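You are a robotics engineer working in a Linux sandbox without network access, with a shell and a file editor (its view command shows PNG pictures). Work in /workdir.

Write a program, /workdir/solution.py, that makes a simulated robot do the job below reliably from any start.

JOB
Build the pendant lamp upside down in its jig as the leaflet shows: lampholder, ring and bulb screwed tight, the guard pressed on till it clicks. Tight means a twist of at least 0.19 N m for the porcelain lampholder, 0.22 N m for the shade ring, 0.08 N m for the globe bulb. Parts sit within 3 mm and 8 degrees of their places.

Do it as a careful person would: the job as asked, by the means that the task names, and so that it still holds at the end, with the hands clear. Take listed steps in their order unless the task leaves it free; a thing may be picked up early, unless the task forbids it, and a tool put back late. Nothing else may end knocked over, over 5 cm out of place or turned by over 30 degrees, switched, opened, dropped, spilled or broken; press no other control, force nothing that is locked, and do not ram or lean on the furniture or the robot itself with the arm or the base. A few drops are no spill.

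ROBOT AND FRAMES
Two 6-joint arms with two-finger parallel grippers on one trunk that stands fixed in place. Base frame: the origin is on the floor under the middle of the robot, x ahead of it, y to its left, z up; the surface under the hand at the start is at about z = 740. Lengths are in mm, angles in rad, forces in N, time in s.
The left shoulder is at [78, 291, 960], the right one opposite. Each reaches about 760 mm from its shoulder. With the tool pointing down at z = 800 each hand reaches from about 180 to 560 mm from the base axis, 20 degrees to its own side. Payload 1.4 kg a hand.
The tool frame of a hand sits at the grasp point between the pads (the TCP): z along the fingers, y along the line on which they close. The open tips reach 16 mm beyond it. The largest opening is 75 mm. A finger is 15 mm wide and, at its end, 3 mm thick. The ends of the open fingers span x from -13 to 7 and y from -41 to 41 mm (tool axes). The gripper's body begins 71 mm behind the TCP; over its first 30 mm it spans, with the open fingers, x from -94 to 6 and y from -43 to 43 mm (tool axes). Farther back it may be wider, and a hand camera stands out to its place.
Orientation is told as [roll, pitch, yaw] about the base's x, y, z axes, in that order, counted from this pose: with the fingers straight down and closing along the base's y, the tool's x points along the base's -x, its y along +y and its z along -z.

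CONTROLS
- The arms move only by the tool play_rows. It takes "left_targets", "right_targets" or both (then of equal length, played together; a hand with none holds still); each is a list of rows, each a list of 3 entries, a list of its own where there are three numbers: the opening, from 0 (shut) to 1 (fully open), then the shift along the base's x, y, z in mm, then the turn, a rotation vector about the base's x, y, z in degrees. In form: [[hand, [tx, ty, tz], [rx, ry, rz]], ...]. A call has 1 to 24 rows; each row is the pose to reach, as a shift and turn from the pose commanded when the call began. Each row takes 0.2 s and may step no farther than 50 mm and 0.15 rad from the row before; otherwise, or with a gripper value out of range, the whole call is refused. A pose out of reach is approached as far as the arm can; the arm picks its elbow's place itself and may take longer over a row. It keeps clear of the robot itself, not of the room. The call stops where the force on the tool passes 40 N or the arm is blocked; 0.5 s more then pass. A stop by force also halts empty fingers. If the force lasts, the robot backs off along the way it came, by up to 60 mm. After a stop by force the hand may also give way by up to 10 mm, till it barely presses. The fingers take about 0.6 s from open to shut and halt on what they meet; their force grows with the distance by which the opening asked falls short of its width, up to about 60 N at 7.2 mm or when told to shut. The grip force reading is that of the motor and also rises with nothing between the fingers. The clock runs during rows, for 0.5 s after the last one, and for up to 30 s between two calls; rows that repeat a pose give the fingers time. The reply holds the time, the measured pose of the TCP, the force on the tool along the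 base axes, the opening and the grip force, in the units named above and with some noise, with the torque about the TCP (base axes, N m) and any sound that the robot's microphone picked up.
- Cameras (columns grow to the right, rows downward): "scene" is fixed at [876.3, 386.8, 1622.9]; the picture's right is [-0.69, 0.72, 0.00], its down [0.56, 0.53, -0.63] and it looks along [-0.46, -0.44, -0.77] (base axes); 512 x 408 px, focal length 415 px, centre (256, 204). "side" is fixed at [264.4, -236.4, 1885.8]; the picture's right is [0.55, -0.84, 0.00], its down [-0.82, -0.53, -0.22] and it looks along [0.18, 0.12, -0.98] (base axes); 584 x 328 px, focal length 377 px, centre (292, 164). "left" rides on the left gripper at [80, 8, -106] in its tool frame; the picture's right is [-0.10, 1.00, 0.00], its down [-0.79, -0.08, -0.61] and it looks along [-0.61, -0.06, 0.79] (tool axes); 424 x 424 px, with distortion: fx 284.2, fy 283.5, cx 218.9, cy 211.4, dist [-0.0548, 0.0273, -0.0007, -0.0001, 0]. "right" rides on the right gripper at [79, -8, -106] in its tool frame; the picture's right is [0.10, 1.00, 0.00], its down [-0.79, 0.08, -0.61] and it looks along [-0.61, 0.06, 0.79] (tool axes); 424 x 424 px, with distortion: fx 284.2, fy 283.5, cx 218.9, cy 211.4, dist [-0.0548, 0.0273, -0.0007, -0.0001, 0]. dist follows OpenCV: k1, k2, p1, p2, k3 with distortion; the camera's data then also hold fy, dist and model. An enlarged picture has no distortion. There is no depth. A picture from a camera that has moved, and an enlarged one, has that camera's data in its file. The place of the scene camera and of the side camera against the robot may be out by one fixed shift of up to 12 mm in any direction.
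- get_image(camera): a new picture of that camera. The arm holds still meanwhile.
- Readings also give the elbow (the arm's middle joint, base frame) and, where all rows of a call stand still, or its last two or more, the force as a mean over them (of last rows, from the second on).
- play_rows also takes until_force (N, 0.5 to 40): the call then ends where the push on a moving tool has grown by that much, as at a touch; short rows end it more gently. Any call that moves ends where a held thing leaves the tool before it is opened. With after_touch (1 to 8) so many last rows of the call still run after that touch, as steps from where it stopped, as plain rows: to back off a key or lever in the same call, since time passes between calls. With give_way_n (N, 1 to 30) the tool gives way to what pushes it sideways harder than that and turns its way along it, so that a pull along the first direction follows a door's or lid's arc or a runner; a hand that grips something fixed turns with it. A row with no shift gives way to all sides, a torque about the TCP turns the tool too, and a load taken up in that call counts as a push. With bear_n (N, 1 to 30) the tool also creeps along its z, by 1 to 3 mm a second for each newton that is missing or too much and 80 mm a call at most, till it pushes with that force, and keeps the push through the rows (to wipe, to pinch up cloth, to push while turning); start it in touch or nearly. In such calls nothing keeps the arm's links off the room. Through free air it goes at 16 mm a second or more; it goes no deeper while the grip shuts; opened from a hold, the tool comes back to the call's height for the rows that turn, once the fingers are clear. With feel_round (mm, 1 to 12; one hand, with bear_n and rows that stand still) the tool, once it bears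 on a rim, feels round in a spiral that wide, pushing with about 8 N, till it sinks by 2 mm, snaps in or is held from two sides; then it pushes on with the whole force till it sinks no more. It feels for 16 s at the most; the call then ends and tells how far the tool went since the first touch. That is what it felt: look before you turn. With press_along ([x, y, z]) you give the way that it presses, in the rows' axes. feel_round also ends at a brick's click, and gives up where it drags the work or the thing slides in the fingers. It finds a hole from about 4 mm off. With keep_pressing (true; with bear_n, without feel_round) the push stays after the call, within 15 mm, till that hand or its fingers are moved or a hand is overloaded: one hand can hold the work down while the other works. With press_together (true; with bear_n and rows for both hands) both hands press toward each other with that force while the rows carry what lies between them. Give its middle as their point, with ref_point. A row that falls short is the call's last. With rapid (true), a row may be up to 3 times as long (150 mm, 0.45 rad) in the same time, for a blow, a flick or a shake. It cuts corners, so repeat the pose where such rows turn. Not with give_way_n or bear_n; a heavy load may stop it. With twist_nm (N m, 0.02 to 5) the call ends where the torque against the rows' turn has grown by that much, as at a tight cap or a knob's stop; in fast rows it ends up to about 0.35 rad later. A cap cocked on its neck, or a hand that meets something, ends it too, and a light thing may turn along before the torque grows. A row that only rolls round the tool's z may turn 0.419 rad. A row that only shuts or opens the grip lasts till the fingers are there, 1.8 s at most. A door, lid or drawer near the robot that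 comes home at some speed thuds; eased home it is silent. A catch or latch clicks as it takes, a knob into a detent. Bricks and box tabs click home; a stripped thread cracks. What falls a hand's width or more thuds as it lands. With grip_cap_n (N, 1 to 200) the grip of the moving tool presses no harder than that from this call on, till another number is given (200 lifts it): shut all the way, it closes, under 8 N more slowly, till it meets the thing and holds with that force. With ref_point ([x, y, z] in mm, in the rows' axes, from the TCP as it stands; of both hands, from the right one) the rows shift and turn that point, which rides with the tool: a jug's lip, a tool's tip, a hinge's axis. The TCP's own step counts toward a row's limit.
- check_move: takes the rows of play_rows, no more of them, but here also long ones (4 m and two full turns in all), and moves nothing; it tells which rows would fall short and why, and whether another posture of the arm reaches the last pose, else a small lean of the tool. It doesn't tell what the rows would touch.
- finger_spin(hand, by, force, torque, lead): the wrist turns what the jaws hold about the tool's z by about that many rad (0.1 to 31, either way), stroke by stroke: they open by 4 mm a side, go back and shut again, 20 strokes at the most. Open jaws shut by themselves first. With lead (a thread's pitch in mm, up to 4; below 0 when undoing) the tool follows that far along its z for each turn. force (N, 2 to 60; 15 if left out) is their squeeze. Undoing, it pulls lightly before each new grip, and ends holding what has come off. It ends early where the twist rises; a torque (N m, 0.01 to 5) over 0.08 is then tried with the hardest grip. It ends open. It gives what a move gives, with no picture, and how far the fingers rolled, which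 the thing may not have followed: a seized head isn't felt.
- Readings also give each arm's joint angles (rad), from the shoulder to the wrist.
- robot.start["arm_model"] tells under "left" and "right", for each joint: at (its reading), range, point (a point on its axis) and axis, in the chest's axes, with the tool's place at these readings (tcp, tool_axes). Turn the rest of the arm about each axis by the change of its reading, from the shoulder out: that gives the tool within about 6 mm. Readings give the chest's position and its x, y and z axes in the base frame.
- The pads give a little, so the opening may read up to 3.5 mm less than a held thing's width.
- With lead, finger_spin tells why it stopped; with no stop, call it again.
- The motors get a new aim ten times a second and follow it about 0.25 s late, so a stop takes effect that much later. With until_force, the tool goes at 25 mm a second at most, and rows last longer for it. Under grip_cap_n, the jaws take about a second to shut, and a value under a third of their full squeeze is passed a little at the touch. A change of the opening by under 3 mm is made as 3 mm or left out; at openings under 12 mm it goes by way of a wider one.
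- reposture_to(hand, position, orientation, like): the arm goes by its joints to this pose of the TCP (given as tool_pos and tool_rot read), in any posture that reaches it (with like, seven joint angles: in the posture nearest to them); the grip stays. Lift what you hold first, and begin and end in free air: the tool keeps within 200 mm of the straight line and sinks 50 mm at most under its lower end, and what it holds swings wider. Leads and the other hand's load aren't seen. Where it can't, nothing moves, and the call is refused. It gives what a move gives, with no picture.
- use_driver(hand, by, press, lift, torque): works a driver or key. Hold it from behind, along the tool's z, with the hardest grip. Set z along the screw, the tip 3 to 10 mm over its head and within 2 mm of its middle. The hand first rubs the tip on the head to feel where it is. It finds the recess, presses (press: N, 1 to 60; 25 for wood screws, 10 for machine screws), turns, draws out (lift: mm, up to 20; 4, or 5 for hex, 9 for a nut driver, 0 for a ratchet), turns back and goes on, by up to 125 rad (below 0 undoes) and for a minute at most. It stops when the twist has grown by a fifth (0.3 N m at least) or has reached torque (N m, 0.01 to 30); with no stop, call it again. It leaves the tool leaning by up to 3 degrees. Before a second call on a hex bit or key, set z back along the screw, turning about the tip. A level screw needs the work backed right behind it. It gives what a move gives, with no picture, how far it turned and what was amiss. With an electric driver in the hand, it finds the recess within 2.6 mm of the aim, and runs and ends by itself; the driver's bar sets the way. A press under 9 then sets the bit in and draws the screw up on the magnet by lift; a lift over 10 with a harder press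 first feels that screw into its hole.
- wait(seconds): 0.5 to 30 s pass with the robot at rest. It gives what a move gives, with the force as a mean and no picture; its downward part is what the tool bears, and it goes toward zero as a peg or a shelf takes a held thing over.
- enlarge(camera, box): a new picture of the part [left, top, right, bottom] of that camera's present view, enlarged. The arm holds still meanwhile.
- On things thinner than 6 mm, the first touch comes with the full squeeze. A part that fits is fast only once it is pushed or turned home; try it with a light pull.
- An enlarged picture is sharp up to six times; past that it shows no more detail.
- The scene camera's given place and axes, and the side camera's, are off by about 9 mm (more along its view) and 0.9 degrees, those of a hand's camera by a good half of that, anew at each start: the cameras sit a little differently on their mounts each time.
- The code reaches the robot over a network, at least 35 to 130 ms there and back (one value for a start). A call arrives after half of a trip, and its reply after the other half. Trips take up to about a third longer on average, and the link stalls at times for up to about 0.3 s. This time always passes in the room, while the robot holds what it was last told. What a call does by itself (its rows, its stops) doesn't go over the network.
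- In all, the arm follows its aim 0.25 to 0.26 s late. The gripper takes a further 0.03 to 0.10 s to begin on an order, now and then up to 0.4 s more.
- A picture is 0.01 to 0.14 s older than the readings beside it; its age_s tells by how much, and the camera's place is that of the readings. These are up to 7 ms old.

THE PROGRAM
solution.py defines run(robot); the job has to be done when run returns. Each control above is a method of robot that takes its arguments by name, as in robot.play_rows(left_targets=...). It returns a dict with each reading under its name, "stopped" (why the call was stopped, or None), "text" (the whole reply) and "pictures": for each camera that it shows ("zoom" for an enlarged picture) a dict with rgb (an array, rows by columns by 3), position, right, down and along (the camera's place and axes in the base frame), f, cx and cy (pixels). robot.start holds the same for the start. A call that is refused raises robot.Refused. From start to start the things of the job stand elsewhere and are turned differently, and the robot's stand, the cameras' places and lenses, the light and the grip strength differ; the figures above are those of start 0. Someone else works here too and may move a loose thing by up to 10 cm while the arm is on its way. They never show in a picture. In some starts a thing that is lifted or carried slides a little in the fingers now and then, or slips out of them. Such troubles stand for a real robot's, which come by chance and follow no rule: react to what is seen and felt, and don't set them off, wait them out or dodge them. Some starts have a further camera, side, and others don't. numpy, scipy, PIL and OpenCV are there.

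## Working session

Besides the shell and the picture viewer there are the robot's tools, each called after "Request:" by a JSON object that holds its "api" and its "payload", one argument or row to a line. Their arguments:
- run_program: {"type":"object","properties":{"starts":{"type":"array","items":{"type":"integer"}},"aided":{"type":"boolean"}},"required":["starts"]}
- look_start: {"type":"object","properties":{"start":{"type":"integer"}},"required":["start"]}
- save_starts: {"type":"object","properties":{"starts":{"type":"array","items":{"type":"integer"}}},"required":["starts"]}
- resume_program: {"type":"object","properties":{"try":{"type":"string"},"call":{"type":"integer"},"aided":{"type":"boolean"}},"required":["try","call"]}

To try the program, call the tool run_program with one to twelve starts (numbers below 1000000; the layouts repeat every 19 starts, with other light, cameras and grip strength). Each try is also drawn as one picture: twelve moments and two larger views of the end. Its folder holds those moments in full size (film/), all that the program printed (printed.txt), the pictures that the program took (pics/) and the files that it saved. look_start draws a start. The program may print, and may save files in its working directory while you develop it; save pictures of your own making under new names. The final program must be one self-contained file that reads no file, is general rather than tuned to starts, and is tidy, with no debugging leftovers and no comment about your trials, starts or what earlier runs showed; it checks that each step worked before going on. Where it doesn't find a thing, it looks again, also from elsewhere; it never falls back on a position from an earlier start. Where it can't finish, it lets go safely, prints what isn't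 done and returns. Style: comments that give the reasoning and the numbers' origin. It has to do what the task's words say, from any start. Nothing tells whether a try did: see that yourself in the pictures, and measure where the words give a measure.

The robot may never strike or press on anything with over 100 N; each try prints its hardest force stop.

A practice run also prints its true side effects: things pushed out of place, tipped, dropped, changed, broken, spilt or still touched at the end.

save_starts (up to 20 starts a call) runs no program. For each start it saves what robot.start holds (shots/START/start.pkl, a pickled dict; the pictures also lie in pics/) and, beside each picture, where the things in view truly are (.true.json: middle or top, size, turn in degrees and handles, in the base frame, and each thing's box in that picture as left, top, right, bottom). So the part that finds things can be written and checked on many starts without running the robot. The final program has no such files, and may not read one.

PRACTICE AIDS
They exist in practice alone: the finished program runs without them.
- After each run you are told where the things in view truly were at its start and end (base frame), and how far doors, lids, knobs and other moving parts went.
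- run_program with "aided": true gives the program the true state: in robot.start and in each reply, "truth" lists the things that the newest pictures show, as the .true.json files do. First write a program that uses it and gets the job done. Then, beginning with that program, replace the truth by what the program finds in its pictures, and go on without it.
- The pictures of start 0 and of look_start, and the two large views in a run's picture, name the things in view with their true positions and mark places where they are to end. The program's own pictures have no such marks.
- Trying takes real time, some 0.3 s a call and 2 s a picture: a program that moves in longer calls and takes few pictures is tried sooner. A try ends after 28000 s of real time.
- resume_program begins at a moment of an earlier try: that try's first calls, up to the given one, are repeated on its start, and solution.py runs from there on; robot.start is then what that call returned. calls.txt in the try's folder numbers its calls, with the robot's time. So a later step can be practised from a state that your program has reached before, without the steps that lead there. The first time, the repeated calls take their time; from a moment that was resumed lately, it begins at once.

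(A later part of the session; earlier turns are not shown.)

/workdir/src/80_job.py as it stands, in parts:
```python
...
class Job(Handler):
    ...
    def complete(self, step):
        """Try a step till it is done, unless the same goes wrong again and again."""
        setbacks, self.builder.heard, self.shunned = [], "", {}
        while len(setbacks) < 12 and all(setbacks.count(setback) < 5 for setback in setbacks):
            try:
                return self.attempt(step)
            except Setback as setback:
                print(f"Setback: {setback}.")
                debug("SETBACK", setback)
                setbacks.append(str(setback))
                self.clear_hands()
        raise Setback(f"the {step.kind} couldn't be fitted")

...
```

```bash
cd /workdir && awk '/CHECKPOINT 4_built/,/CHECKPOINT 5_built/' runs/054_start82/dbg.txt | cut -c1-200 | head -90
```

```text
CHECKPOINT 4_built after call 343
hop gasket right 0 30 pick 0.60 cost 1.48 None
fit#76 right gasket 1.0 453 [ 379.6 -364.7  740.9] [-0.1  0.1 57.3]
fit#77 right gasket 1.0 435 [ 379.6 -363.4  741. ] [-0.   0.2 57.3]
grip gasket 7.3 44.1
fit#78 right gasket 0.98 330 [ 379.8 -365.2  775.6] [ 0.1 -0.4 57.3]
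hold gasket [-0.9 -1.  -0.7] [-0.1 -0.5 57.3]
bring 0.6875480627761964
fit#79 right gasket 0.99 334 [ 561.2 -166.7  902.3] [ 0.3  0.2 57.3]
hold gasket [ 0.6  0.8 -0.3] [-0.  -0.1 57.3]
fit#80 right lampholder 0.89 100 [ 562.3 -168.3  806.5] [ 0.2  0.2 57.3]
sight lampholder [-0.4 -0.6  0.5]
fit#81 right gasket 1.0 345 [ 562.7 -168.3  879.4] [-0.1 -0.1 57.3]
hold gasket [-0.4 -0.9  0.3] [-0.   0.  57.3]
h8 [ 0.1 -0.5  8. ] t 822.5 tool [ 558.2 -191.9  887.3] part [ 562.5 -168.5  871.6] F [-1.5  0.8  1.5] Fm [0.1 0.7 1.6] M [-0.  0. -0.] w 7.0 43.0 stop None 
h0 [ 0.3 -0.2 -0.4] t 824.0 tool [ 558.5 -191.5  878.9] part [ 562.7 -168.2  863.1] F [-7.  -2.9 -1.7] Fm [-1.  -0.4  1.1] M [-0.  -0.1 -0. ] w 7.0 43.0 stop None 
fit#82 right gasket 1.0 308 [ 562.9 -168.   863.3] [ 0.1  0.2 57.3]
hold gasket [-0.2  0.2 -0.1] [-0.2  0.1 57.3]
lowered [ 0.5  0.  -0.2] [ 0.1  0.2 57.3]
CHECKPOINT 4_on after call 365
fit#83 right gasket 0.99 322 [ 563.2 -166.   856.9] [ -2.8 -22.9  52.5]
on lamp gasket True [ 0.4  1.4 18.9] [ -2.8 -22.9  52.5]
fit#84 right lampholder 0.82 130 [ 563.4 -165.6  806. ] [-0.3 -0.4 57.3]
sight lampholder [ 0.2  1.4 -0. ]
push38 [-0.1 -0.2 37.6] t 833.9 tool [ 559.9 -165.6  899.4] part  F [-3.4 -2.5 -1.2] Fm [-5.6 -2.5  0.4] M [0. 0. 0.] w 46.0 0.2 stop None 
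push33 [ 0.1 -0.4 32.2] t 835.1 tool [ 560.1 -165.8  894. ] part  F [1.5 0.8 1. ] Fm [1.9 0.8 1.2] M [ 0.   0.  -0.1] w 46.0 0.1 stop None 
push28 [-0.4 -0.3 28.4] t 836.3 tool [ 559.5 -165.7  890.2] part  F [-3.1 -0.4 -0.2] Fm [-3.1 -1.2  0.3] M [ 0.  0. -0.] w 46.0 0.0 stop None 
push23 [ 0.7  1.7 23.7] t 837.6 tool [ 560.7 -163.7  885.6] part  F [ 0.5 -1.5  2.7] Fm [-0.5 -0.8  2.7] M [0. 0. 0.] w 46.0 0.1 stop None 
push18 [ 1.4  0.8 18.6] t 838.8 tool [ 561.3 -164.6  880.4] part  F [1.3 0.9 1.7] Fm [2.3 1.5 2.2] M [0.  0.1 0. ] w 46.0 0.2 stop None 
push13 [ 0.4  0.3 11.3] t 840.0 tool [ 560.4 -165.1  873.2] part  F [-3.7 -0.8  0.4] Fm [-2.6 -0.6  0.9] M [ 0. -0.  0.] w 46.0 0.0 stop None 
push8 [0.3 1.2 9.1] t 841.2 tool [ 560.3 -164.2  871. ] part  F [1.8 0.6 1.4] Fm [1.4 0.9 1.3] M [0.  0.1 0. ] w 46.0 0.0 stop None 
push3 [0.9 0.9 4.7] t 842.5 tool [ 560.8 -164.6  866.5] part  F [-1.2  1.3  3. ] Fm [0.3 2.  3.8] M [-0.1  0.1  0. ] w 46.0 0.0 stop None 
push-2 [ 1.9 -0.2  3. ] t 843.7 tool [ 561.9 -165.6  864.8] part  F [ 0.6  1.9 11. ] Fm [ 1.4  2.5 11.3] M [-0.1  0.1 -0. ] w 46.0 0.0 stop None 
fit#85 right gasket 0.51 343 [ 563.2 -169.3  856.6] [-10.2 -20.1  52.7]
fit#86 right gasket 0.99 338 [ 562.9 -169.9  857.9] [ -3.3 -27.1  50.4]
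on lamp gasket True [-0.  -2.5 19.9] [ -3.3 -27.1  50.3]
fit#87 right lampholder 0.8 122 [ 564.1 -168.2  806.2] [-0.4 -0.6 57.3]
sight lampholder [ 0.8 -1.5  0.2]
push40 [ 0.3  0.7 42.2] t 856.0 tool [ 560.8 -167.6  904.2] part  F [-0.1 -0.1  0.5] Fm [-0.5  0.6  1.7] M [ 0.   0.1 -0. ] w 46.0 0.1 stop None 
push35 [-0.2  0.1 35.5] t 857.2 tool [ 560.3 -168.2  897.5] part  F [-0.5  0.6  0.6] Fm [0.3 0.8 1.5] M [0. 0. 0.] w 46.0 0.2 stop None 
push30 [ 0.1 -0.2 28.4] t 858.5 tool [ 560.7 -168.6  890.5] part  F [-3.6 -0.6  0.2] Fm [-3.5 -0.9 -0.3] M [ 0.  0. -0.] w 46.0 0.1 stop None 
push25 [ 0.6  0.2 25.5] t 859.7 tool [ 561.1 -168.2  887.5] part  F [1.9 1.3 0.3] Fm [1.4 1.  1.2] M [-0.1  0.1 -0. ] w 46.0 0.3 stop None 
push19 [ 1.3  1.5 20.7] t 860.9 tool [ 561.8 -166.8  882.7] part  F [-0.2  0.9  1.4] Fm [1.  0.8 1.9] M [ 0.   0.1 -0. ] w 46.0 0.4 stop None 
push14 [ 1.1  1.6 14.6] t 862.1 tool [ 561.6 -166.7  876.6] part  F [-0.5  0.4  2. ] Fm [0.5 1.3 2.3] M [0.  0.1 0. ] w 46.0 0.5 stop None 
push9 [-1.9 -1.4  7. ] t 863.4 tool [ 558.6 -169.8  869.1] part  F [ 0.5 -0.4  0.2] Fm [0.5 0.5 0.6] M [ 0.  -0.1  0. ] w 46.0 0.0 stop None 
push3 [-1.1 -1.7  1. ] t 864.6 tool [ 559.4 -170.   863. ] part  F [-1.  -0.7  0.4] Fm [-0.8 -0.2 -0.2] M [-0.  0. -0.] w 46.0 0.2 stop None 
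push-2 [ 0.4 -1.6 -0.4] t 865.8 tool [ 560.9 -169.9  861.7] part  F [-4.2 -1.5  0.5] Fm [-5.  -1.4  1.3] M [-0.1  0.1  0. ] w 46.0 0.6 stop None 
fit#88 right gasket 0.41 128 [ 564.  -169.   837.8] [-12.2  11.4  54.8]
fit#89 right gasket 0.99 317 [ 562.1 -170.7  857.1] [ -5.8 -37.8  42.7]
on lamp gasket True [-0.8 -3.3 19.1] [ -5.8 -37.7  42.7]
SETBACK the gasket doesn't sit on the lamp as it should
fit#90 right gasket 0.37 147 [ 564.6 -169.2  841.9] [ 11.6 -11.3  55. ]
fit#91 right gasket 1.0 308 [ 562.1 -170.8  857. ] [ -5.8 -37.8  42.7]
hop gasket right 0 30 pick 0.30 cost 1.81 None
fit#92 right gasket 0.99 405 [ 562.3 -171.7  857. ] [ -5.8 -37.9  42.6]
fit#93 right gasket 1.0 367 [ 561.2 -169.6  856.5] [ -5.6 -38.   42.6]
grip gasket 7.3 6.6
fit#94 right gasket 0.99 361 [ 560.6 -170.   890.1] [ -4.9 -36.   44.3]
hold gasket [0.1 0.9 0.3] [-0.   3.1 57.2]
bring 0.5917420027639391
fit#95 right gasket 0.99 371 [ 564.1 -167.1  903.7] [-0.2 -0.3 57.3]
hold gasket [-0.2 -0.4 -0.1] [-0.   0.  57.3]
fit#96 right lampholder 0.91 89 [ 562.1 -166.7  806.6] [ 0.2  0.6 57.3]
sight lampholder [-0.6  1.2  0.6]
fit#97 right gasket 1.0 367 [ 562.2 -166.   880.3] [ 0.2  0.1 57.3]
hold gasket [-0.1 -0.  -0.2] [-0.  -0.1 57.3]
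h8 [0.3 0.2 8. ] t 903.6 tool [ 558.5 -142.1  888.3] part [ 562.6 -165.9  871.6] F [2.  0.9 1.2] Fm [1.8 0.2 1. ] M [0. 0. 0.] w 7.3 6.5 stop None 
h0 [-0.3  0.1 -0.6] t 905.0 tool [ 557.9 -142.2  879.7] part [ 562.  -166.1  863. ] F [-3.  -1.  -0.1] Fm [-2.6 -1.1  1. ] M [0.  0.1 0.1] w 7.3 6.8 stop None 
fit#98 right gasket 1.0 316 [ 561.9 -166.3  862.7] [-0.2 -0.2 57.3]
hold gasket [ 0.3 -0.2  0.1] [-0.1 -0.  57.3]
lowered [-0.5 -0.1 -0.9] [-0.2 -0.2 57.3]
CHECKPOINT 4_on after call 414
fit#99 right gasket 0.94 232 [ 562.9 -165.1  838.7] [-0.6  0.1 57.3]
on lamp gasket True [0.  2.3 0.7] [-0.6  0.1 57.3]
SEATED gasket [0.  2.3 0.7] [-0.6  0.1 57.3]
CHECKPOINT 5_built after call 415
```

```bash
cd /workdir && for s in 85 86 84; do echo == $s; awk '/CHECKPOINT 1_built/,/CHECKPOINT 1_on/' runs/054_start$s/dbg.txt | sed -n '/^bring/,$p' | cut -c1-200 | tail -36; done
```

```text
== 85
bring 0.9982603147992851
fit#41 right lampholder 0.84 237 [ 557.  -276.   859.4] [ 0.1  0.2 57.3]
hold lampholder [ 0.1 -0.8 -0.3] [ 0.   0.  57.3]
fit#42 right cup 0.98 230 [ 558.2 -278.   761.2] [-0.1 -0.  57.3]
sight cup [ 0.  -0.1 -0.8]
fit#43 right lampholder 0.9 237 [ 556.4 -278.2  835.8] [-0.1  0.  57.3]
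hold lampholder [-0.  -0.1 -0.1] [ 0.1  0.  57.3]
h16 [-0.  -0.3 15.6] t 372.4 tool [ 552.1 -277.7  870.4] part [ 556.  -278.4  827.9] F [-2.3 -1.2  0.3] Fm [-2.9 -0.2  0.9] M [-0.   0.1 -0. ] w 39.1 27.3 stop None 
h8 [0.  0.2 8.3] t 374.6 tool [ 552.4 -276.7  863.1] part [ 556.1 -277.9  820.6] F [-2.7 -0.3 -0.1] Fm [-3.  -0.9  0. ] M [0.  0.  0.1] w 39.1 28.3 stop None 
h0 [6.  0.5 6.6] t 376.8 tool [ 557.6 -275.6  861.3] part [ 562.  -277.7  818.8] F [-4.  -1.1  2.3] Fm [-4.7 -1.   2.2] M [ 0.1 -0.1  0. ] w 39.1 28.2 stop None 
fit#44 right lampholder 0.92 193 [ 562.1 -277.8  818.7] [-1.6  0.2 57.3]
hold lampholder [ 0.2 -0.1  0.1] [-0.2 -0.  57.3]
lowered [6.  0.3 6.4] [-1.6  0.2 57.3]
fit#45 right lampholder 0.89 236 [ 557.1 -278.7  849.8] [-0.1  0.4 57.3]
hold lampholder [ 0.   0.  -0.3] [ 0.2  0.1 57.3]
bring 0.9969837241554399
fit#46 right lampholder 0.87 237 [ 557.  -277.9  859. ] [ 0.5 -0.5 57.3]
hold lampholder [-0.1  0.2  0.2] [-0.  -0.1 57.3]
fit#47 right cup 0.99 224 [ 558.6 -276.7  761.2] [-0.1  0.  57.3]
sight cup [ 0.5  1.3 -0.8]
fit#48 right lampholder 0.89 234 [ 556.4 -276.6  836.8] [-0.1 -0.2 57.3]
hold lampholder [-0.1  0.1 -0.1] [-0.  -0.1 57.3]
h16 [-0.4  0.6 16.2] t 387.4 tool [ 552.3 -275.9  870.7] part [ 556.1 -276.2  828.3] F [0.5 0.3 0.4] Fm [ 0.4 -0.1  1.2] M [0. 0. 0.] w 39.1 27.9 stop None 
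h8 [ 0.6 -0.8  7.7] t 389.6 tool [ 553.3 -275.9  862.2] part [ 557.1 -277.6  819.8] F [-2.4 -1.3 -0.3] Fm [-3.6 -1.1  0.3] M [ 0. -0.  0.] w 39.1 27.9 stop None 
h0 [1.2 0.2 1.3] t 391.8 tool [ 554.  -274.8  855.9] part [ 557.7 -276.6  813.5] F [ 0.3 -0.5 -3.9] Fm [-3.  -0.7  1. ] M [-0.  -0.1  0. ] w 39.1 28.2 stop None 
fit#49 right lampholder 0.95 187 [ 558.1 -276.9  813.1] [-0.6  0.1 57.3]
hold lampholder [ 0.3 -0.2  0.4] [-0.3  0.1 57.3]
lowered [ 1.6 -0.2  0.9] [-0.6  0.1 57.3]
CHECKPOINT 1_on after call 181
== 86
bring 0.995240157398811
fit#41 right lampholder 0.89 238 [ 509.4 -219.5  855.1] [ 0.7  0.4 57.3]
hold lampholder [-0.3 -1.4  1.1] [ 0.2 -0.1 57.3]
fit#42 right cup 0.92 184 [ 509.6 -220.5  761. ] [-0.2  0.  57.3]
sight cup [-0.4  0.2 -1. ]
fit#43 right lampholder 0.92 242 [ 507.8 -221.7  835.8] [-0.3 -0.1 57.3]
hold lampholder [ 0.3  0.  -0.1] [-0.1  0.  57.3]
h16 [-0.4  0.8 15.6] t 361.7 tool [ 501.1 -219.   871.3] part [ 507.  -220.   827.6] F [0.3 0.  0.8] Fm [ 0.7 -0.1  1.5] M [0. 0. 0.] w 39.4 27.5 stop None 
h8 [ 1.3 -0.7  7.8] t 363.9 tool [ 502.8 -219.4  863.6] part [ 508.7 -221.5  819.9] F [-2.3 -1.   0.2] Fm [-3.4 -1.6  0.3] M [ 0.  -0.   0.1] w 39.4 27.9 stop None 
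h0 [4.3 1.5 5.5] t 366.1 tool [ 505.6 -216.4  861.2] part [ 511.7 -219.4  817.5] F [-3.8 -1.7  1. ] Fm [-4.2 -1.9  1.7] M [ 0.  -0.1  0. ] w 39.4 27.7 stop None 
fit#44 right lampholder 0.84 198 [ 512.4 -219.4  818. ] [-1.5  0.  57.3]
hold lampholder [-0.6  0.2  0.2] [-0.3 -0.1 57.3]
lowered [5.  1.5 6. ] [-1.5  0.  57.3]
fit#45 right lampholder 0.88 240 [ 507.6 -222.1  850.3] [ 0.   0.2 57.3]
hold lampholder [ 0.3  0.1 -0.1] [ 0.4  0.1 57.3]
bring 0.9966616495854216
fit#46 right lampholder 0.87 240 [ 508.5 -219.8  859.1] [ 0.4 -0.1 57.3]
hold lampholder [ 0.1 -0.2  0.1] [-0.1 -0.1 57.3]
fit#47 right cup 0.96 201 [ 510.7 -221.3  761.2] [-0.2  0.  57.3]
sight cup [ 0.7 -0.6 -0.8]
fit#48 right lampholder 0.92 240 [ 510.2 -222.1  835.8] [-0.6 -0.2 57.3]
hold lampholder [ 0.  -0.  -0.2] [-0.1  0.  57.3]
h16 [-0.4 -0.7 15.7] t 377.0 tool [ 502.2 -221.3  871.5] part [ 508.1 -222.4  828. ] F [ 0.4  0.  -0.2] Fm [-0.6  0.1  0.9] M [-0.  0.  0.] w 39.4 27.9 stop None 
h8 [-0.1  1.1  9. ] t 379.2 tool [ 502.6 -218.3  864.7] part [ 508.4 -220.6  821.2] F [-0.9 -1.5  0.5] Fm [-2.4 -1.6  0.2] M [0.  0.  0.1] w 39.4 27.7 stop None 
h0 [ 0.9  1.5 -0.1] t 381.4 tool [ 504.  -217.5  855.6] part [ 509.4 -220.2  812.1] F [-1.5  0.5 -0.9] Fm [-2.8 -1.7 -0.8] M [ 0.1 -0.1  0.1] w 39.4 27.7 stop None 
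fit#49 right lampholder 0.81 186 [ 509.7 -220.3  812.1] [-0.3 -0.3 57.3]
hold lampholder [-0.1 -0.   0.2] [-0.2 -0.  57.3]
lowered [ 1.2  1.3 -0.1] [-0.3 -0.3 57.3]
CHECKPOINT 1_on after call 178
== 84
bring 0.9997176695451753
   ! right stopped: stopped in row 5 (right hand): the held thing left the tool; the commanded pose is now the measured one | heard: None F [ 6.4  5.1 -0.4] M [-0.1  0.  -0. ] w 0.0
DROP lampholder [486.7 167.  808.6]
SETBACK the lampholder has slipped out of the fingers
fit#41 left lampholder 0.98 242 [453.4 206.4 739.8] [ 0.2 -0.  57.3]
hop lampholder right 0 60 pick 0.82 cost 1.20 None
fit#42 right lampholder 0.96 268 [454.7 203.6 743.3] [ 0.1 -0.7 57.3]
fit#43 right lampholder 0.94 263 [452.2 205.4 743.2] [-0.  -0.5 57.3]
grip lampholder 38.6 26.6
fit#44 right lampholder 0.97 245 [451.  203.2 773.8] [ 0.7  0.4 57.3]
hold lampholder [-0.2 -0.2 -1. ] [ 0.1 -0.4 57.3]
bring 0.9934578204995964
fit#45 right lampholder 0.87 250 [ 556.1 -278.9  854.8] [-1.3  0.9 57.3]
hold lampholder [4.1 1.2 1.3] [-1.   0.6 57.3]
fit#46 right cup 0.98 191 [ 556.9 -282.5  762.4] [ 0.   0.1 57.3]
sight cup [ 1.  -1.4  0.4]
fit#47 right lampholder 0.89 249 [ 554.2 -282.5  837.8] [-0.1  0.1 57.3]
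hold lampholder [-0.   0.  -0.6] [-0.1  0.  57.3]
h16 [-0.1 -0.  15.7] t 411.6 tool [ 553.6 -283.7  876.2] part [ 554.7 -282.6  829.1] F [-0.8 -0.9  1.8] Fm [-0.4  0.4  1.1] M [-0.   0.1 -0. ] w 38.4 25.9 stop None 
h8 [0.2 0.2 8.9] t 413.7 tool [ 553.7 -283.1  869.5] part [ 555.1 -282.4  822.3] F [-1.5 -0.3 -0.5] Fm [-3.3 -0.4  0.6] M [ 0.  -0.   0.1] w 38.4 25.9 stop None 
h0 [1.  1.3 0.1] t 415.9 tool [ 554.4 -282.2  860.7] part [ 555.9 -281.2  813.5] F [-2.5 -1.2 -0.5] Fm [-2.7 -0.9 -0.6] M [ 0.  -0.1  0. ] w 38.4 26.1 stop None 
fit#48 right lampholder 0.87 182 [ 556.2 -281.4  813.3] [-0.5 -0.3 57.3]
hold lampholder [ 0.2 -0.1  0.1] [-0.4 -0.1 57.3]
lowered [ 1.3  1.2 -0.1] [-0.5 -0.3 57.3]
CHECKPOINT 1_on after call 191
```

```bash
cd /workdir && python3 - <<'E'
import glob,re,numpy as np
rows=[]
for d in sorted(glob.glob('runs/03[469]_*')+glob.glob('runs/04[12346]_*')+glob.glob('runs/054_*')):
    try: L=open(d+'/dbg.txt').read().split('\n')
    except: continue
    k=0; seq=[]
    for l in L:
        m=re.match(r'CHECKPOINT (\d)_built',l)
        if m:
            if seq: rows.append((d[5:],k,seq))
            k=int(m[1]); seq=[]
        if l.startswith('on lamp gasket'):
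            v=[float(x) for x in re.findall(r'-?\d+\.?\d*',l)]
            z=v[2]+(87 if k==2 else 98); lean=np.degrees(np.arctan2(np.hypot(v[3],v[4]),v[5]))
            seq.append((z,lean,z+21*np.sin(np.radians(lean)),'True' in l))
        if l.startswith('SETBACK') and k in (2,4): seq.append(None)
    if seq: rows.append((d[5:],k,seq))
n=0
for d,k,seq in rows:
    if len(seq)<=1: n+=1; continue
    if len(seq)==2 and seq[0] and seq[0][2]<121: n+=1; continue
    print(d,k,' '.join('SB' if s is None else f"({s[0]:.0f},{s[1]:.0f}°,top{s[2]:.0f}{'' if s[3] else '?'})" for s in seq))
print(n,'plain')
E
```

```text
034_start2 2 SB (114,16°,top119) (88,0°,top88)
036_start41 4 SB (117,42°,top131) SB SB SB SB SB SB
036_start47 2 SB (88,0°,top88)
036_start48 2 (117,17°,top123) (116,15°,top121) (88,0°,top88)
039_start50 4 (111,31°,top122) (98,1°,top98)
039_start51 2 SB SB SB SB SB SB
041_start57 2 SB (88,1°,top88)
041_start57 4 SB (98,0°,top98)
041_start62 2 SB (88,1°,top88)
041_start62 4 SB (116,13°,top120) (98,0°,top99)
042_start69 4 (118,17°,top124) (116,13°,top121) (115,13°,top120) (115,11°,top119) (114,10°,top117) (99,0°,top99)
042_start89 2 (116,16°,top122) (114,13°,top119) (87,0°,top87)
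043_start68 4 (117,13°,top121) (114,11°,top118) (99,0°,top99)
044_start74 4 (116,16°,top121) (114,11°,top118) (98,1°,top98)
046_start81 2 (115,12°,top120) (114,10°,top117) (87,2°,top88)
054_start82 4 (117,24°,top125) (118,28°,top128) (117,42°,top131) SB (99,1°,top99)
054_start85 4 (116,13°,top121) (99,0°,top99)
70 plain
```

```bash
cd /workdir && cat src/10_geometry.py
```

```text
# ---------------------------------------------------------------------------
# Frames and the arm's kinematics. Most of these work on whole stacks of poses.
# ---------------------------------------------------------------------------

TABLE = 740.0                      # height of the table top, from the task sheet
UP = np.array([0.0, 0.0, 1.0])
DOWN = np.diag([-1.0, 1.0, -1.0])  # the tool's axes when its orientation reads zero


def rot_about(axis, angle):
    i, j = (axis + 1) % 3, (axis + 2) % 3
    rot = np.zeros(np.shape(angle) + (3, 3))
    rot[..., axis, axis] = 1
    rot[..., i, i] = rot[..., j, j] = np.cos(angle)
    rot[..., j, i], rot[..., i, j] = np.sin(angle), -np.sin(angle)
    return rot


rot_x, rot_y, rot_z = (partial(rot_about, axis) for axis in range(3))


def rot_of(vector):
    return Rotation.from_rotvec(np.array(vector, float)).as_matrix()


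def vector_of(rot):
    return Rotation.from_matrix(np.array(rot)).as_rotvec()


def rotate(rot, v):
    return (rot @ np.asarray(v, float)[..., None])[..., 0]


def unit(v):
    return v / (norm(v, axis=-1, keepdims=True) + 1e-12)


def angle_between(a, b):
    """In degrees."""
    return np.degrees(np.arctan2(norm(np.cross(a, b), axis=-1), np.sum(a * b, -1)))


def swing(a, b):
    """The smallest rotation that takes direction a to direction b."""
    return rot_of(unit(np.cross(a, b)) * angle_between(a, b) * RAD)


class Pose:
    """A frame: its origin p and its axes R (as columns) in the frame above."""

    def __init__(self, p=(0, 0, 0), R=np.eye(3)):
        stack = np.broadcast_shapes(np.shape(p)[:-1], np.shape(R)[:-2])
        self.p, self.R = np.zeros(stack + (3,)) + p, np.zeros(stack + (3, 3)) + R

    def __getitem__(self, index):
        return Pose(self.p[index], self.R[index])

    def __mul__(self, other):
        return Pose(self.p + rotate(self.R, other.p), self.R @ other.R)

    def inv(self):
        back = self.R.swapaxes(-1, -2)
        return Pose(-rotate(back, self.p), back)

    def out(self, points):
        """Points of this frame in the frame above."""
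        turned = np.asarray(points, float) @ self.R.swapaxes(-1, -2)
        return turned + (self.p[..., None, :] if np.ndim(points) > 1 else self.p)

    def into(self, points):
        return (np.asarray(points, float) - self.p) @ self.R

    def shifted(self, by):
        return Pose(self.p + by, self.R)

    def turned(self, rot, about):
        return Pose(about + rotate(rot, self.p - about), rot @ self.R)

    def tilts(self, angles, about):
        """Itself, and itself with its z tilted eight ways by each of some angles."""
        turns = [rot_of(self.R @ way * angle * RAD) for angle in angles for way in circle(1, 0, 8)]
        return [self] + [self.turned(turn, about) for turn in turns]

    def spun(self, degrees):
        """Turned about its own z."""
        return Pose(self.p, self.R @ rot_z(np.asarray(degrees) * RAD))

    def toward(self, other, parts):
        """The poses at these parts (0 to 1) of the straight way to another pose."""
        turns = rot_of(np.multiply.outer(parts, vector_of(other.R @ self.R.T)))
        return Pose(self.p + np.multiply.outer(parts, other.p - self.p), turns @ self.R)

    @property
    def axis(self):
        return self.R[..., 2]


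# Link lengths, read off robot.start["arm_model"]; both arms are alike. The TCP lies
# 44 mm beside the last joint's axis, on the camera's side.
SHOULDER, UPPER_ARM, WRIST = 20.0, 264.0, 73.9
FOREARM = np.array([-60.0, 0.0, 245.0])
HAND = np.array([44.2, 0.0, 166.3])
# The joints' ranges. The elbow is kept 12 degrees short of straight, where a
# millimetre of reach would take a wide swing of the joints.
LOW = np.array([-2.58, -1.535, 0.45, -1.535, -1.535, -2.059])
HIGH = np.array([2.58, 2.059, 3.0, 1.535, 1.535, 2.059])


def links(q):
    """The frames of the elbow, the wrist and the tool at joint angles q, measured from
    the first joint's axis at shoulder height."""
    pan = rot_z(q[..., 0])
    upper = pan @ rot_y(q[..., 1])
    elbow = Pose(pan[..., 0] * SHOULDER + upper[..., 2] * UPPER_ARM, upper @ rot_y(q[..., 2]))
    wrist = Pose(elbow.out(FOREARM), elbow.R @ rot_y(q[..., 3]))
    hand = wrist.R @ rot_x(q[..., 4]) @ rot_z(q[..., 5])
    return elbow, wrist, Pose(wrist.p + wrist.axis * WRIST + hand @ HAND, hand)


def joints(tool):
    """The inverse of links, elbow up. Beyond the arm's reach the elbow comes out
    straight, which is outside its range above."""
    w = tool.p - tool.R @ HAND
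    pan = np.arctan2(w[..., 1], w[..., 0])
    m = rot_z(-pan) @ tool.R
    pitch = np.arctan2(m[..., 0, 2], m[..., 2, 2]) % (2 * np.pi)
    r = np.hypot(w[..., 0], w[..., 1]) - SHOULDER - WRIST * np.sin(pitch)
    z = w[..., 2] - WRIST * np.cos(pitch)
    fore = norm(FOREARM)
    bend = np.arccos(np.clip((r * r + z * z - UPPER_ARM ** 2 - fore ** 2) / (2 * UPPER_ARM * fore), -1, 1))
    lift = np.arctan2(r, z) - np.arctan2(fore * np.sin(bend), UPPER_ARM + fore * np.cos(bend))
    elbow = bend + np.arctan2(-FOREARM[0], FOREARM[2])
    return np.stack([pan, lift, elbow, pitch - lift - elbow,
                     np.arcsin(np.clip(-m[..., 1, 2], -1, 1)), np.arctan2(m[..., 1, 0], m[..., 1, 1])], -1)


# ---------------------------------------------------------------------------
# Solids: each gives its distance from points, and the edges that an eye would see
# ---------------------------------------------------------------------------

def polygon_edges(corners, step=1.5):
    """Points along a closed polygon, and the direction of the edge at each."""
    points, along = [], []
    for a, b in zip(corners, np.roll(corners, -1, 0)):
        n = max(2, int(norm(b - a) / step))
        points.append(a + np.outer((np.arange(n) + 0.5) / n, b - a))
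        along.append(np.tile(unit(b - a), (n, 1)))
    return np.vstack(points), np.vstack(along)


def circle(radius, z, n, start=0.0):
    a = start + np.arange(n) * 2 * np.pi / n
    return np.c_[radius * np.cos(a), radius * np.sin(a), np.full(n, float(z))]


class Turned:
    """A solid of revolution about z.

    The profile runs anticlockwise through (radius, height) corners. A corner with a
    third entry is a crease that shows in pictures even where it is no silhouette.
    """
    CELL, PAD = 0.5, 60.0

    def __init__(self, profile):
        self.corners = np.array([c[:2] for c in profile], float)
        self.crease = np.array([len(c) > 2 for c in profile])
        self.radius, self.height = self.corners.max(0)
        size = (np.array([self.height + 2 * self.PAD, self.radius + self.PAD]) / self.CELL).astype(int)
        inside = np.zeros(size, np.uint8)
        cv2.fillPoly(inside, [np.round((self.corners + [0, self.PAD]) / self.CELL * 16).astype(np.int32)], 1, shift=4)
        depth = ndimage.distance_transform_edt(inside) - 1
        self.grid = self.CELL * np.where(inside, -depth, ndimage.distance_transform_edt(1 - inside))

    @cached_property
    def skin(self):
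        """Points all over its corners."""
        return np.vstack([circle(r, z, int(r / 3) + 8) for r, z in self.corners])

    def distance(self, points):
        """True within PAD of the solid; farther off it gives PAD or more."""
        rows, columns = self.grid.shape
        row = np.clip((points[..., 2] + self.PAD) / self.CELL + 0.5, 0, rows - 1)
        column = np.minimum(np.hypot(points[..., 0], points[..., 1]) / self.CELL + 0.5, columns - 1)
        return self.grid[row.astype(int), column.astype(int)]

    def edges(self, eye):
        a, step = self.corners, np.roll(self.corners, -1, 0) - self.corners
        normal = unit(np.c_[step[:, 1], -step[:, 0]])
        reach, bearing = np.hypot(eye[0], eye[1]), np.arctan2(eye[1], eye[0])
        # A face is turned to the eye where slope * cos(angle - bearing) + rest > 0.
        slope = normal[:, 0] * reach
        rest = normal[:, 1] * (eye[2] - a[:, 1]) - normal[:, 0] * a[:, 0]
        ring = circle(1.0, 0, 180, bearing)
        facing = slope[:, None] * np.cos(np.arange(180) * 2 * RAD) + rest[:, None] > 0
        before = np.roll(facing, 1, 0)
        convex = (np.roll(normal, 1, 0) * step).sum(1) < 0
        shows = ((facing != before) & convex[:, None]) | (facing & before & self.crease[:, None])
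        i, j = np.nonzero(shows & (a[:, :1] > 1))
        points, along = [ring[j] * a[i, :1] + UP * a[i, 1:]], [np.cross(UP, ring[j])]
        for k in np.nonzero((np.abs(rest) < np.abs(slope)) & (normal[:, 0] > 0))[0]:
            n = int(norm(step[k]) / 1.5) + 1
            rz = a[k] + np.outer((np.arange(n) + 0.5) / n, step[k])
            for side in (-1, 1):
                out = rot_z(bearing + side * np.arccos(-rest[k] / slope[k]))[:, 0]
                points.append(out * rz[:, :1] + UP * rz[:, 1:])
                along.append(np.tile(unit(out * step[k, 0] + UP * step[k, 1]), (n, 1)))
        return np.vstack(points), np.vstack(along)


class Prism:
    """An upright prism over a convex polygon, whose corners run anticlockwise."""

    def __init__(self, corners, bottom, top):
        self.corners = np.array(corners, float)[:, :2] @ np.eye(2, 3)
        self.normals = unit(np.cross(np.roll(self.corners, -1, 0) - self.corners, UP))
        self.radius, self.bottom, self.height = norm(self.corners, axis=1).max(), bottom, top

    def distance(self, points):
        aside = (points @ self.normals.T - (self.corners * self.normals).sum(1)).max(-1)
        beyond = np.maximum(points[..., 2] - self.height, self.bottom - points[..., 2])
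        return np.where((aside > 0) & (beyond > 0), np.hypot(aside, beyond), np.maximum(aside, beyond))

    def edges(self, eye):
        low, high = self.corners + UP * self.bottom, self.corners + UP * self.height
        found = [polygon_edges(c) for c in [low, high, *np.stack([low, high], 1)]]
        return np.vstack([f[0] for f in found]), np.vstack([f[1] for f in found])


def box(length, width, height):
    return Prism(np.array([(-1, -1), (1, -1), (1, 1), (-1, 1)]) * [length / 2, width / 2], 0, height)


class Group:
    """Several solids as one, with marks on them (outlines of holes and screw heads)."""

    def __init__(self, solids, marks=()):
        self.solids, self.marks = solids, [polygon_edges(m) for m in marks]
        self.radius, self.height = max(s.radius for s in solids), max(s.height for s in solids)

    @cached_property
    def skin(self):
        return np.vstack([s.skin for s in self.solids])

    def distance(self, points):
        return np.min([s.distance(points) for s in self.solids], 0)

    def edges(self, eye):
        found = [s.edges(eye) for s in self.solids] + self.marks
        return np.vstack([f[0] for f in found]), np.vstack([f[1] for f in found])
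```

View /workdir/runs/054_start82/film.png

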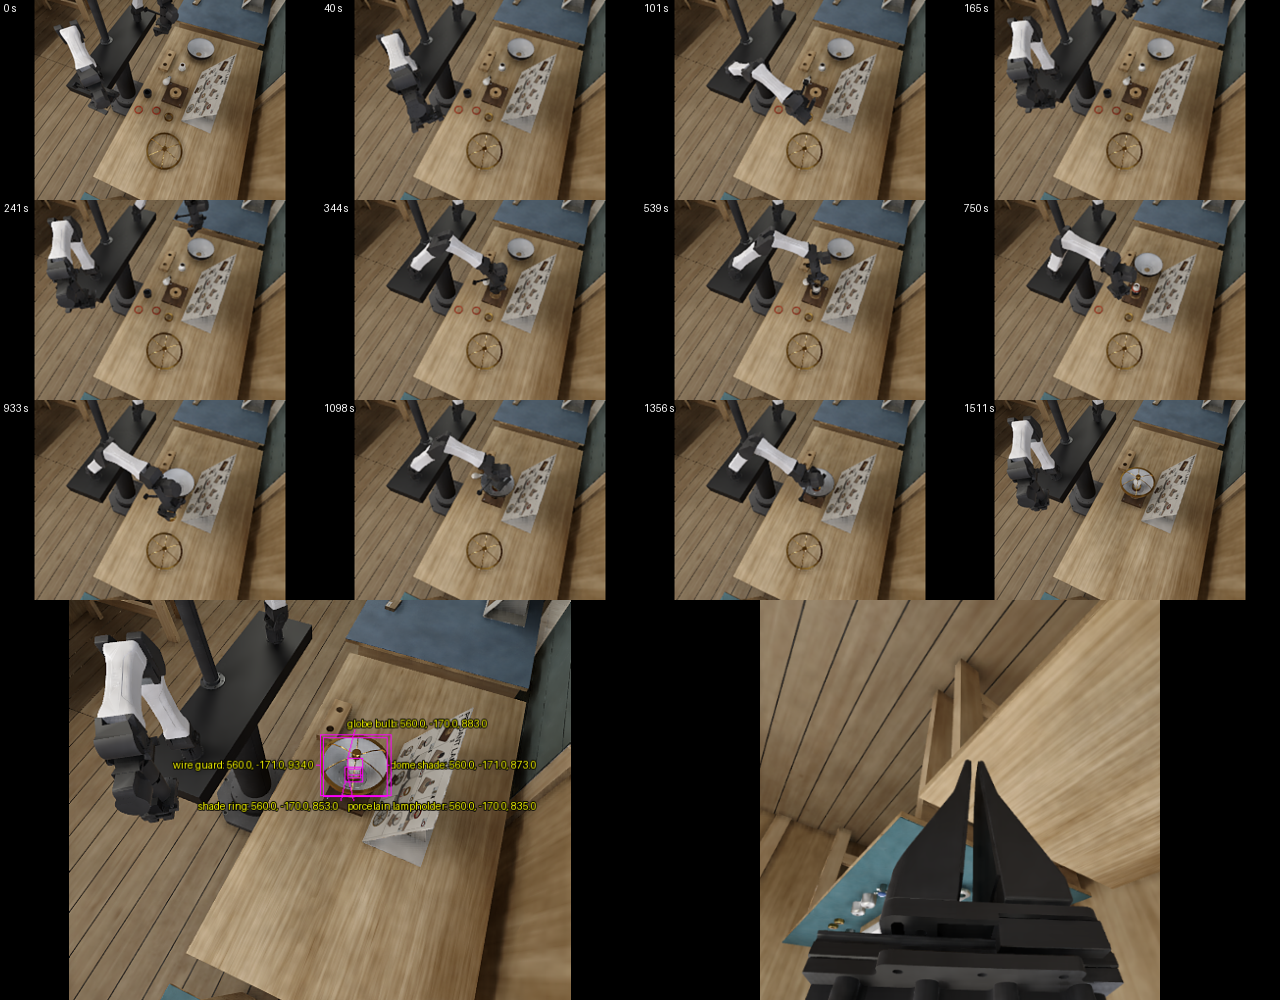

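```bash
cd /workdir && cp -r src src_v5 && python3 - <<'E'
p='src/80_job.py'; s=open(p).read()
old='''    except Setback as setback:
        print(f"Giving up:'''
new='''    except (Setback, robot.Refused) as setback:
        print(f"Giving up:'''
assert old in s
open(p,'w').write(s.replace(old,new))
E
tools/build.sh && wc solution.py && grep -n 'debug\|open(\|pickle\|truth\|aided\|TODO\|runs/' solution.py; awk 'length>120' solution.py | wc -l; grep -n -i '#.*\(start \|starts\|trial\|tried\|earlier\|run \|runs\|tested\|found that\|seen in\)' solution.py; python3 -m pyflakes solution.py 2>&1 | head; python3 - <<'E'
import ast,re,collections
src=open('/workdir/solution.py').read(); t=ast.parse(src)
names=collections.Counter(re.findall(r'[A-Za-z_]\w*',src))
for n in ast.walk(t):
    if isinstance(n,(ast.FunctionDef,ast.ClassDef)) and names[n.name]<2: print('unused def',n.name)
    if isinstance(n,ast.FunctionDef):
        st={x.id for x in ast.walk(n) if isinstance(x,ast.Name) and isinstance(x.ctx,ast.Store)}|{a.arg for a in n.args.args}
        ld={x.id for x in ast.walk(n) if isinstance(x,ast.Name) and isinstance(x.ctx,ast.Load)}
        u=st-ld-{'_','self'}
        if u: print('unused in',n.name,u)
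for n in t.body:
    if isinstance(n,ast.Assign):
        for x in ast.walk(n.targets[0]):
            if isinstance(x,ast.Name) and names[x.id]<2: print('unused const',x.id)
E
grep -n -B3 '^# -----' solution.py | grep -v '^--' | head -50; md5sum solution.py
```

```text
 1900 12487 97374 solution.py
706:        """How far (rad) the joints are from their limits, both as read and in truth. The
0
280:# The things. Their sizes were measured in close pictures; z runs from the end that
469:    # A ray starts on the surface; farther on, a near miss counts as a hit, so that the
1004:        # Where the lean is hardly known, a second round starts from about the first one's best.
1323:        self.shunned = {}    # for each kind of part, the extra cost of the grips tried so far
python3.13: No module named pyflakes
unused def __getitem__
unused def __mul__
unused in edges {'eye'}
26-
27-RAD = np.pi / 180
28-
29:# ---------------------------------------------------------------------------
30-# Frames and the arm's kinematics. Most of these work on whole stacks of poses.
31:# ---------------------------------------------------------------------------
162-                     np.arcsin(np.clip(-m[..., 1, 2], -1, 1)), np.arctan2(m[..., 1, 0], m[..., 1, 1])], -1)
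163-
164-
165:# ---------------------------------------------------------------------------
166-# Solids: each gives its distance from points, and the edges that an eye would see
167:# ---------------------------------------------------------------------------
276-        found = [s.edges(eye) for s in self.solids] + self.marks
277-        return np.vstack([f[0] for f in found]), np.vstack([f[1] for f in found])
278-
279:# ---------------------------------------------------------------------------
280-# The things. Their sizes were measured in close pictures; z runs from the end that
281-# is lowest in the finished lamp.
282:# ---------------------------------------------------------------------------
379-            return rest
380-    return pose
381-
382:# ---------------------------------------------------------------------------
383-# Pictures: fitting a solid's outline to the edges in them
384:# ---------------------------------------------------------------------------
557-    return Fit(pose, hit.sum() / count, count, covariance)
558-
559-
560:# ---------------------------------------------------------------------------
561-# Maps of the table's colours, for finding where to look closer
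562:# ---------------------------------------------------------------------------
600-        likeness[norm((ground - spot)[..., :2], axis=-1) < max(patch.radius, 35)] = 0
601-    return spots
602-
603:# ---------------------------------------------------------------------------
604-# One arm: its true pose from its readings, its moves and its camera
605:# ---------------------------------------------------------------------------
792-            view.hide(tool.out(skin.reshape(-1, 3)))
793-        return view
794-
795:# ---------------------------------------------------------------------------
796-# The bench: what stands where, and how a hand gets past it
797:# ---------------------------------------------------------------------------
929-        sight = np.linspace(eye.p[ok], point, 12, axis=1)[:, :10]
930-        return q[ok[self.gap(sight, skip).min(1) > 20]]
931-
932:# ---------------------------------------------------------------------------
933-# Finding the things, and learning from them how the arms' readings err
934:# ---------------------------------------------------------------------------
1248-            return thing
5cc5dd344e0aaa5610d57f212ad80afc  solution.py
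```

```bash
cd /workdir && for f in src/[1-8]0_*.py; do sed -i '1s/^$/\n/' $f; done && sed -i 's/both as read and in truth\. The/both as read and corrected. The/' src/40_arm.py && tools/build.sh && grep -c '' solution.py && sed -n 20,36p solution.py && tail -14 solution.py && awk 'length>120' solution.py | wc -l && python3 - <<'E'
import re
s=open('/workdir/solution.py').read()
print('triple blanks', len(re.findall(r'\n\n\n\n',s)))
E
md5sum solution.py; cp solution.py final_v1.py
```

```text
1908
from numpy.linalg import norm
from scipy import ndimage
from scipy.interpolate import PchipInterpolator
from scipy.optimize import least_squares
from scipy.sparse.csgraph import dijkstra
from scipy.spatial.transform import Rotation

RAD = np.pi / 180


# ---------------------------------------------------------------------------
# Frames and the arm's kinematics. Most of these work on whole stacks of poses.
# ---------------------------------------------------------------------------

TABLE = 740.0                      # height of the table top, from the task sheet
UP = np.array([0.0, 0.0, 1.0])
DOWN = np.diag([-1.0, 1.0, -1.0])  # the tool's axes when its orientation reads zero
            self.clear_hands()
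        for arm in self.arms:
            with suppress(Setback):
                self.park(arm)


def run(robot):
    job = Job(robot)
    try:
        job.build()
        print("The lamp is built.")
    except (Setback, robot.Refused) as setback:
        print(f"Giving up: {setback}. Not done:", ", ".join(step.kind for step in STEPS[len(job.built):]))
    job.withdraw()
0
triple blanks 0
0ce2e3d094005cacde15117f30f00023  solution.py
```

Request:
{"api": "run_program", "payload": {
  "starts": [90,91,92,93,94,95]
}}

```text
start 90: the program ran to its end; ended at 1365 s after 605 calls; force stops 0; side effects: none; picture: runs/055_start90/film.png
truly, at the start (base frame, mm): socket cup middle [380.0, -299.0, 770.0], turned -19.0 degrees; shade gasket middle [530.0, -540.0, 744.0], turned 134.0 degrees; dome shade middle [742.0, -155.0, 777.0], turned -58.0 degrees; shade gasket middle [407.0, -203.0, 744.0], turned 90.0 degrees; porcelain lampholder middle [679.0, 39.0, 769.0], turned -98.0 degrees; shade ring middle [350.0, -398.0, 747.0], turned 84.0 degrees; globe bulb middle [519.0, -240.0, 759.0], turned 0.0 degrees; wire guard middle [291.0, -636.0, 771.0], turned -144.0 degrees; parts block middle [555.0, -88.0, 755.0], turned -135.0 degrees
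truly, at the end (base frame, mm): socket cup middle [488.0, -375.0, 792.0], turned -79.0 degrees; shade gasket middle [488.0, -375.0, 831.0], turned 106.0 degrees; dome shade middle [487.0, -375.0, 873.0], turned -7.0 degrees; shade gasket middle [488.0, -375.0, 842.0], turned 71.0 degrees; porcelain lampholder middle [488.0, -375.0, 835.0], turned -129.0 degrees; shade ring middle [488.0, -375.0, 853.0], turned 92.0 degrees; globe bulb middle [488.0, -375.0, 883.0], turned -162.0 degrees; wire guard middle [487.0, -375.0, 934.0], turned -147.0 degrees
The lamp is built.

start 91: the program ran to its end; ended at 1285 s after 552 calls; force stops 0; side effects: none; picture: runs/055_start91/film.png
truly, at the start (base frame, mm): socket cup middle [545.0, 171.0, 770.0], turned 117.0 degrees; shade gasket middle [671.0, -348.0, 744.0], turned -24.0 degrees; dome shade middle [570.0, 8.0, 777.0], turned -83.0 degrees; shade gasket middle [561.0, -388.0, 744.0], turned 86.0 degrees; porcelain lampholder middle [397.0, 194.0, 769.0], turned -11.0 degrees; shade ring middle [390.0, -596.0, 747.0], turned -75.0 degrees; globe bulb middle [446.0, -330.0, 759.0], turned -165.0 degrees; wire guard middle [566.0, -570.0, 771.0], turned -83.0 degrees; parts block middle [405.0, -20.0, 755.0], turned -90.0 degrees
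truly, at the end (base frame, mm): socket cup middle [560.0, -270.0, 792.0], turned 86.0 degrees; shade gasket middle [559.0, -270.0, 842.0], turned -8.0 degrees; dome shade middle [560.0, -270.0, 873.0], turned -85.0 degrees; shade gasket middle [560.0, -271.0, 831.0], turned 31.0 degrees; porcelain lampholder middle [560.0, -270.0, 835.0], turned -124.0 degrees; shade ring middle [560.0, -270.0, 853.0], turned -82.0 degrees; globe bulb middle [560.0, -270.0, 883.0], turned 118.0 degrees; wire guard middle [560.0, -270.0, 934.0], turned -82.0 degrees; oak floor sample middle [400.0, 770.0, 748.0], turned -98.0 degrees
Setback: the gasket isn't where it was.
The lamp is built.

start 92: the program ran to its end; ended at 1292 s after 570 calls; force stops 0; side effects: none; picture: runs/055_start92/film.png
truly, at the start (base frame, mm): socket cup middle [347.0, -137.0, 770.0], turned 54.0 degrees; shade gasket middle [500.0, -388.0, 744.0], turned -35.0 degrees; dome shade middle [749.0, -64.0, 777.0], turned -130.0 degrees; shade gasket middle [383.0, -371.0, 744.0], turned 63.0 degrees; porcelain lampholder middle [748.0, 185.0, 769.0], turned -155.0 degrees; shade ring middle [334.0, -257.0, 747.0], turned 47.0 degrees; globe bulb middle [510.0, 18.0, 787.0], turned -146.0 degrees; wire guard middle [271.0, -528.0, 771.0], turned -53.0 degrees; parts block middle [552.0, 46.0, 755.0], turned -146.0 degrees
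truly, at the end (base frame, mm): socket cup middle [488.0, -233.0, 792.0], turned 40.0 degrees; shade gasket middle [489.0, -234.0, 831.0], turned 72.0 degrees; dome shade middle [489.0, -233.0, 873.0], turned -153.0 degrees; shade gasket middle [488.0, -234.0, 842.0], turned 53.0 degrees; porcelain lampholder middle [488.0, -233.0, 835.0], turned 167.0 degrees; shade ring middle [488.0, -233.0, 853.0], turned 19.0 degrees; globe bulb middle [488.0, -233.0, 883.0], turned 180.0 degrees; wire guard middle [489.0, -233.0, 934.0], turned -52.0 degrees
The lamp is built.

start 93: the program ran to its end; ended at 1292 s after 575 calls; force stops 0; side effects: none; picture: runs/055_start93/film.png
truly, at the start (base frame, mm): socket cup middle [542.0, 228.0, 770.0], turned -38.0 degrees; shade gasket middle [342.0, 87.0, 744.0], turned -5.0 degrees; dome shade middle [573.0, 478.0, 777.0], turned 111.0 degrees; shade gasket middle [354.0, -129.0, 744.0], turned -105.0 degrees; porcelain lampholder middle [345.0, 535.0, 769.0], turned -108.0 degrees; shade ring middle [327.0, -282.0, 747.0], turned -88.0 degrees; globe bulb middle [423.0, 253.0, 759.0], turned 142.0 degrees; wire guard middle [530.0, -156.0, 771.0], turned 170.0 degrees; parts block middle [355.0, 380.0, 755.0], turned -90.0 degrees
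truly, at the end (base frame, mm): socket cup middle [510.0, 130.0, 792.0], turned -94.0 degrees; shade gasket middle [511.0, 130.0, 831.0], turned -12.0 degrees; dome shade middle [511.0, 130.0, 873.0], turned 28.0 degrees; shade gasket middle [510.0, 130.0, 842.0], turned -24.0 degrees; porcelain lampholder middle [510.0, 130.0, 835.0], turned -131.0 degrees; shade ring middle [510.0, 130.0, 853.0], turned -149.0 degrees; globe bulb middle [510.0, 130.0, 883.0], turned 163.0 degrees; wire guard middle [511.0, 130.0, 934.0], turned -129.0 degrees; parts block middle [355.0, 380.0, 755.0], turned -90.0 degrees
Setback: the ring isn't where it was.
The lamp is built.

start 94: the program ran to its end; ended at 1231 s after 539 calls; force stops 0; side effects: none; picture: runs/055_start94/film.png
truly, at the start (base frame, mm): socket cup middle [348.0, -230.0, 770.0], turned 57.0 degrees; shade gasket middle [385.0, -312.0, 744.0], turned -1.0 degrees; dome shade middle [554.0, -96.0, 777.0], turned -15.0 degrees; shade gasket middle [346.0, -510.0, 744.0], turned -99.0 degrees; porcelain lampholder middle [485.0, 141.0, 769.0], turned 39.0 degrees; shade ring middle [364.0, -689.0, 747.0], turned -58.0 degrees; globe bulb middle [354.0, 146.0, 759.0], turned 130.0 degrees; wire guard middle [559.0, -627.0, 771.0], turned -16.0 degrees; parts block middle [355.0, -70.0, 755.0], turned -90.0 degrees
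truly, at the end (base frame, mm): socket cup middle [510.0, -320.0, 792.0], turned 26.0 degrees; shade gasket middle [510.0, -320.0, 831.0], turned -16.0 degrees; dome shade middle [511.0, -320.0, 873.0], turned -17.0 degrees; shade gasket middle [509.0, -320.0, 842.0], turned -104.0 degrees; porcelain lampholder middle [510.0, -320.0, 835.0], turned -46.0 degrees; shade ring middle [510.0, -320.0, 853.0], turned -64.0 degrees; globe bulb middle [510.0, -320.0, 883.0], turned 142.0 degrees; wire guard middle [511.0, -320.0, 934.0], turned 25.0 degrees
truly, parts that move: brown mailer right inner wall turns from 90 (shut) to 0 (open) degrees: 0 at the start, 0 to 0 on the way, 0 at the end; brown mailer right wall top turns from 90 (shut) to 0 (open) degrees: 0 at the start, 0 to 0 on the way, 0 at the end; brown mailer right front ear turns from 90 (shut) to 0 (open) degrees: -0 at the start, -0 to -0 on the way, -0 at the end
The lamp is built.

start 95: the program ran to its end; ended at 1327 s after 594 calls; force stops 0; side effects: none; picture: runs/055_start95/film.png
truly, at the start (base frame, mm): socket cup middle [639.0, -94.0, 770.0], turned 78.0 degrees; shade gasket middle [409.0, -232.0, 744.0], turned 119.0 degrees; dome shade middle [618.0, 181.0, 777.0], turned 174.0 degrees; shade gasket middle [363.0, -524.0, 744.0], turned -69.0 degrees; porcelain lampholder middle [445.0, 287.0, 769.0], turned 33.0 degrees; shade ring middle [354.0, -641.0, 747.0], turned -98.0 degrees; globe bulb middle [464.0, -32.0, 759.0], turned 37.0 degrees; wire guard middle [533.0, -555.0, 771.0], turned -175.0 degrees; parts block middle [355.0, 30.0, 755.0], turned -90.0 degrees
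truly, at the end (base frame, mm): socket cup middle [510.0, -220.0, 792.0], turned 25.0 degrees; shade gasket middle [510.0, -220.0, 831.0], turned -165.0 degrees; dome shade middle [510.0, -220.0, 873.0], turned -81.0 degrees; shade gasket middle [510.0, -220.0, 842.0], turned -72.0 degrees; porcelain lampholder middle [510.0, -220.0, 835.0], turned -71.0 degrees; shade ring middle [510.0, -220.0, 853.0], turned -105.0 degrees; globe bulb middle [510.0, -220.0, 883.0], turned 139.0 degrees; wire guard middle [510.0, -220.0, 934.0], turned -175.0 degrees
The lamp is built.
```

```bash
cd /workdir; ls runs/055_start90; grep -n 'twist' runs/055_start90/calls.txt | tail -4 | cut -c1-400; tail -5 runs/055_start90/calls.txt | cut -c1-300
```

```text
calls.txt
film
film.png
pics
printed.txt
solution.py
601 1356.0 s play_rows
602 1357.2 s play_rows
603 1360.2 s play_rows
604 1360.2 s enlarge
605 1364.7 s play_rows
```

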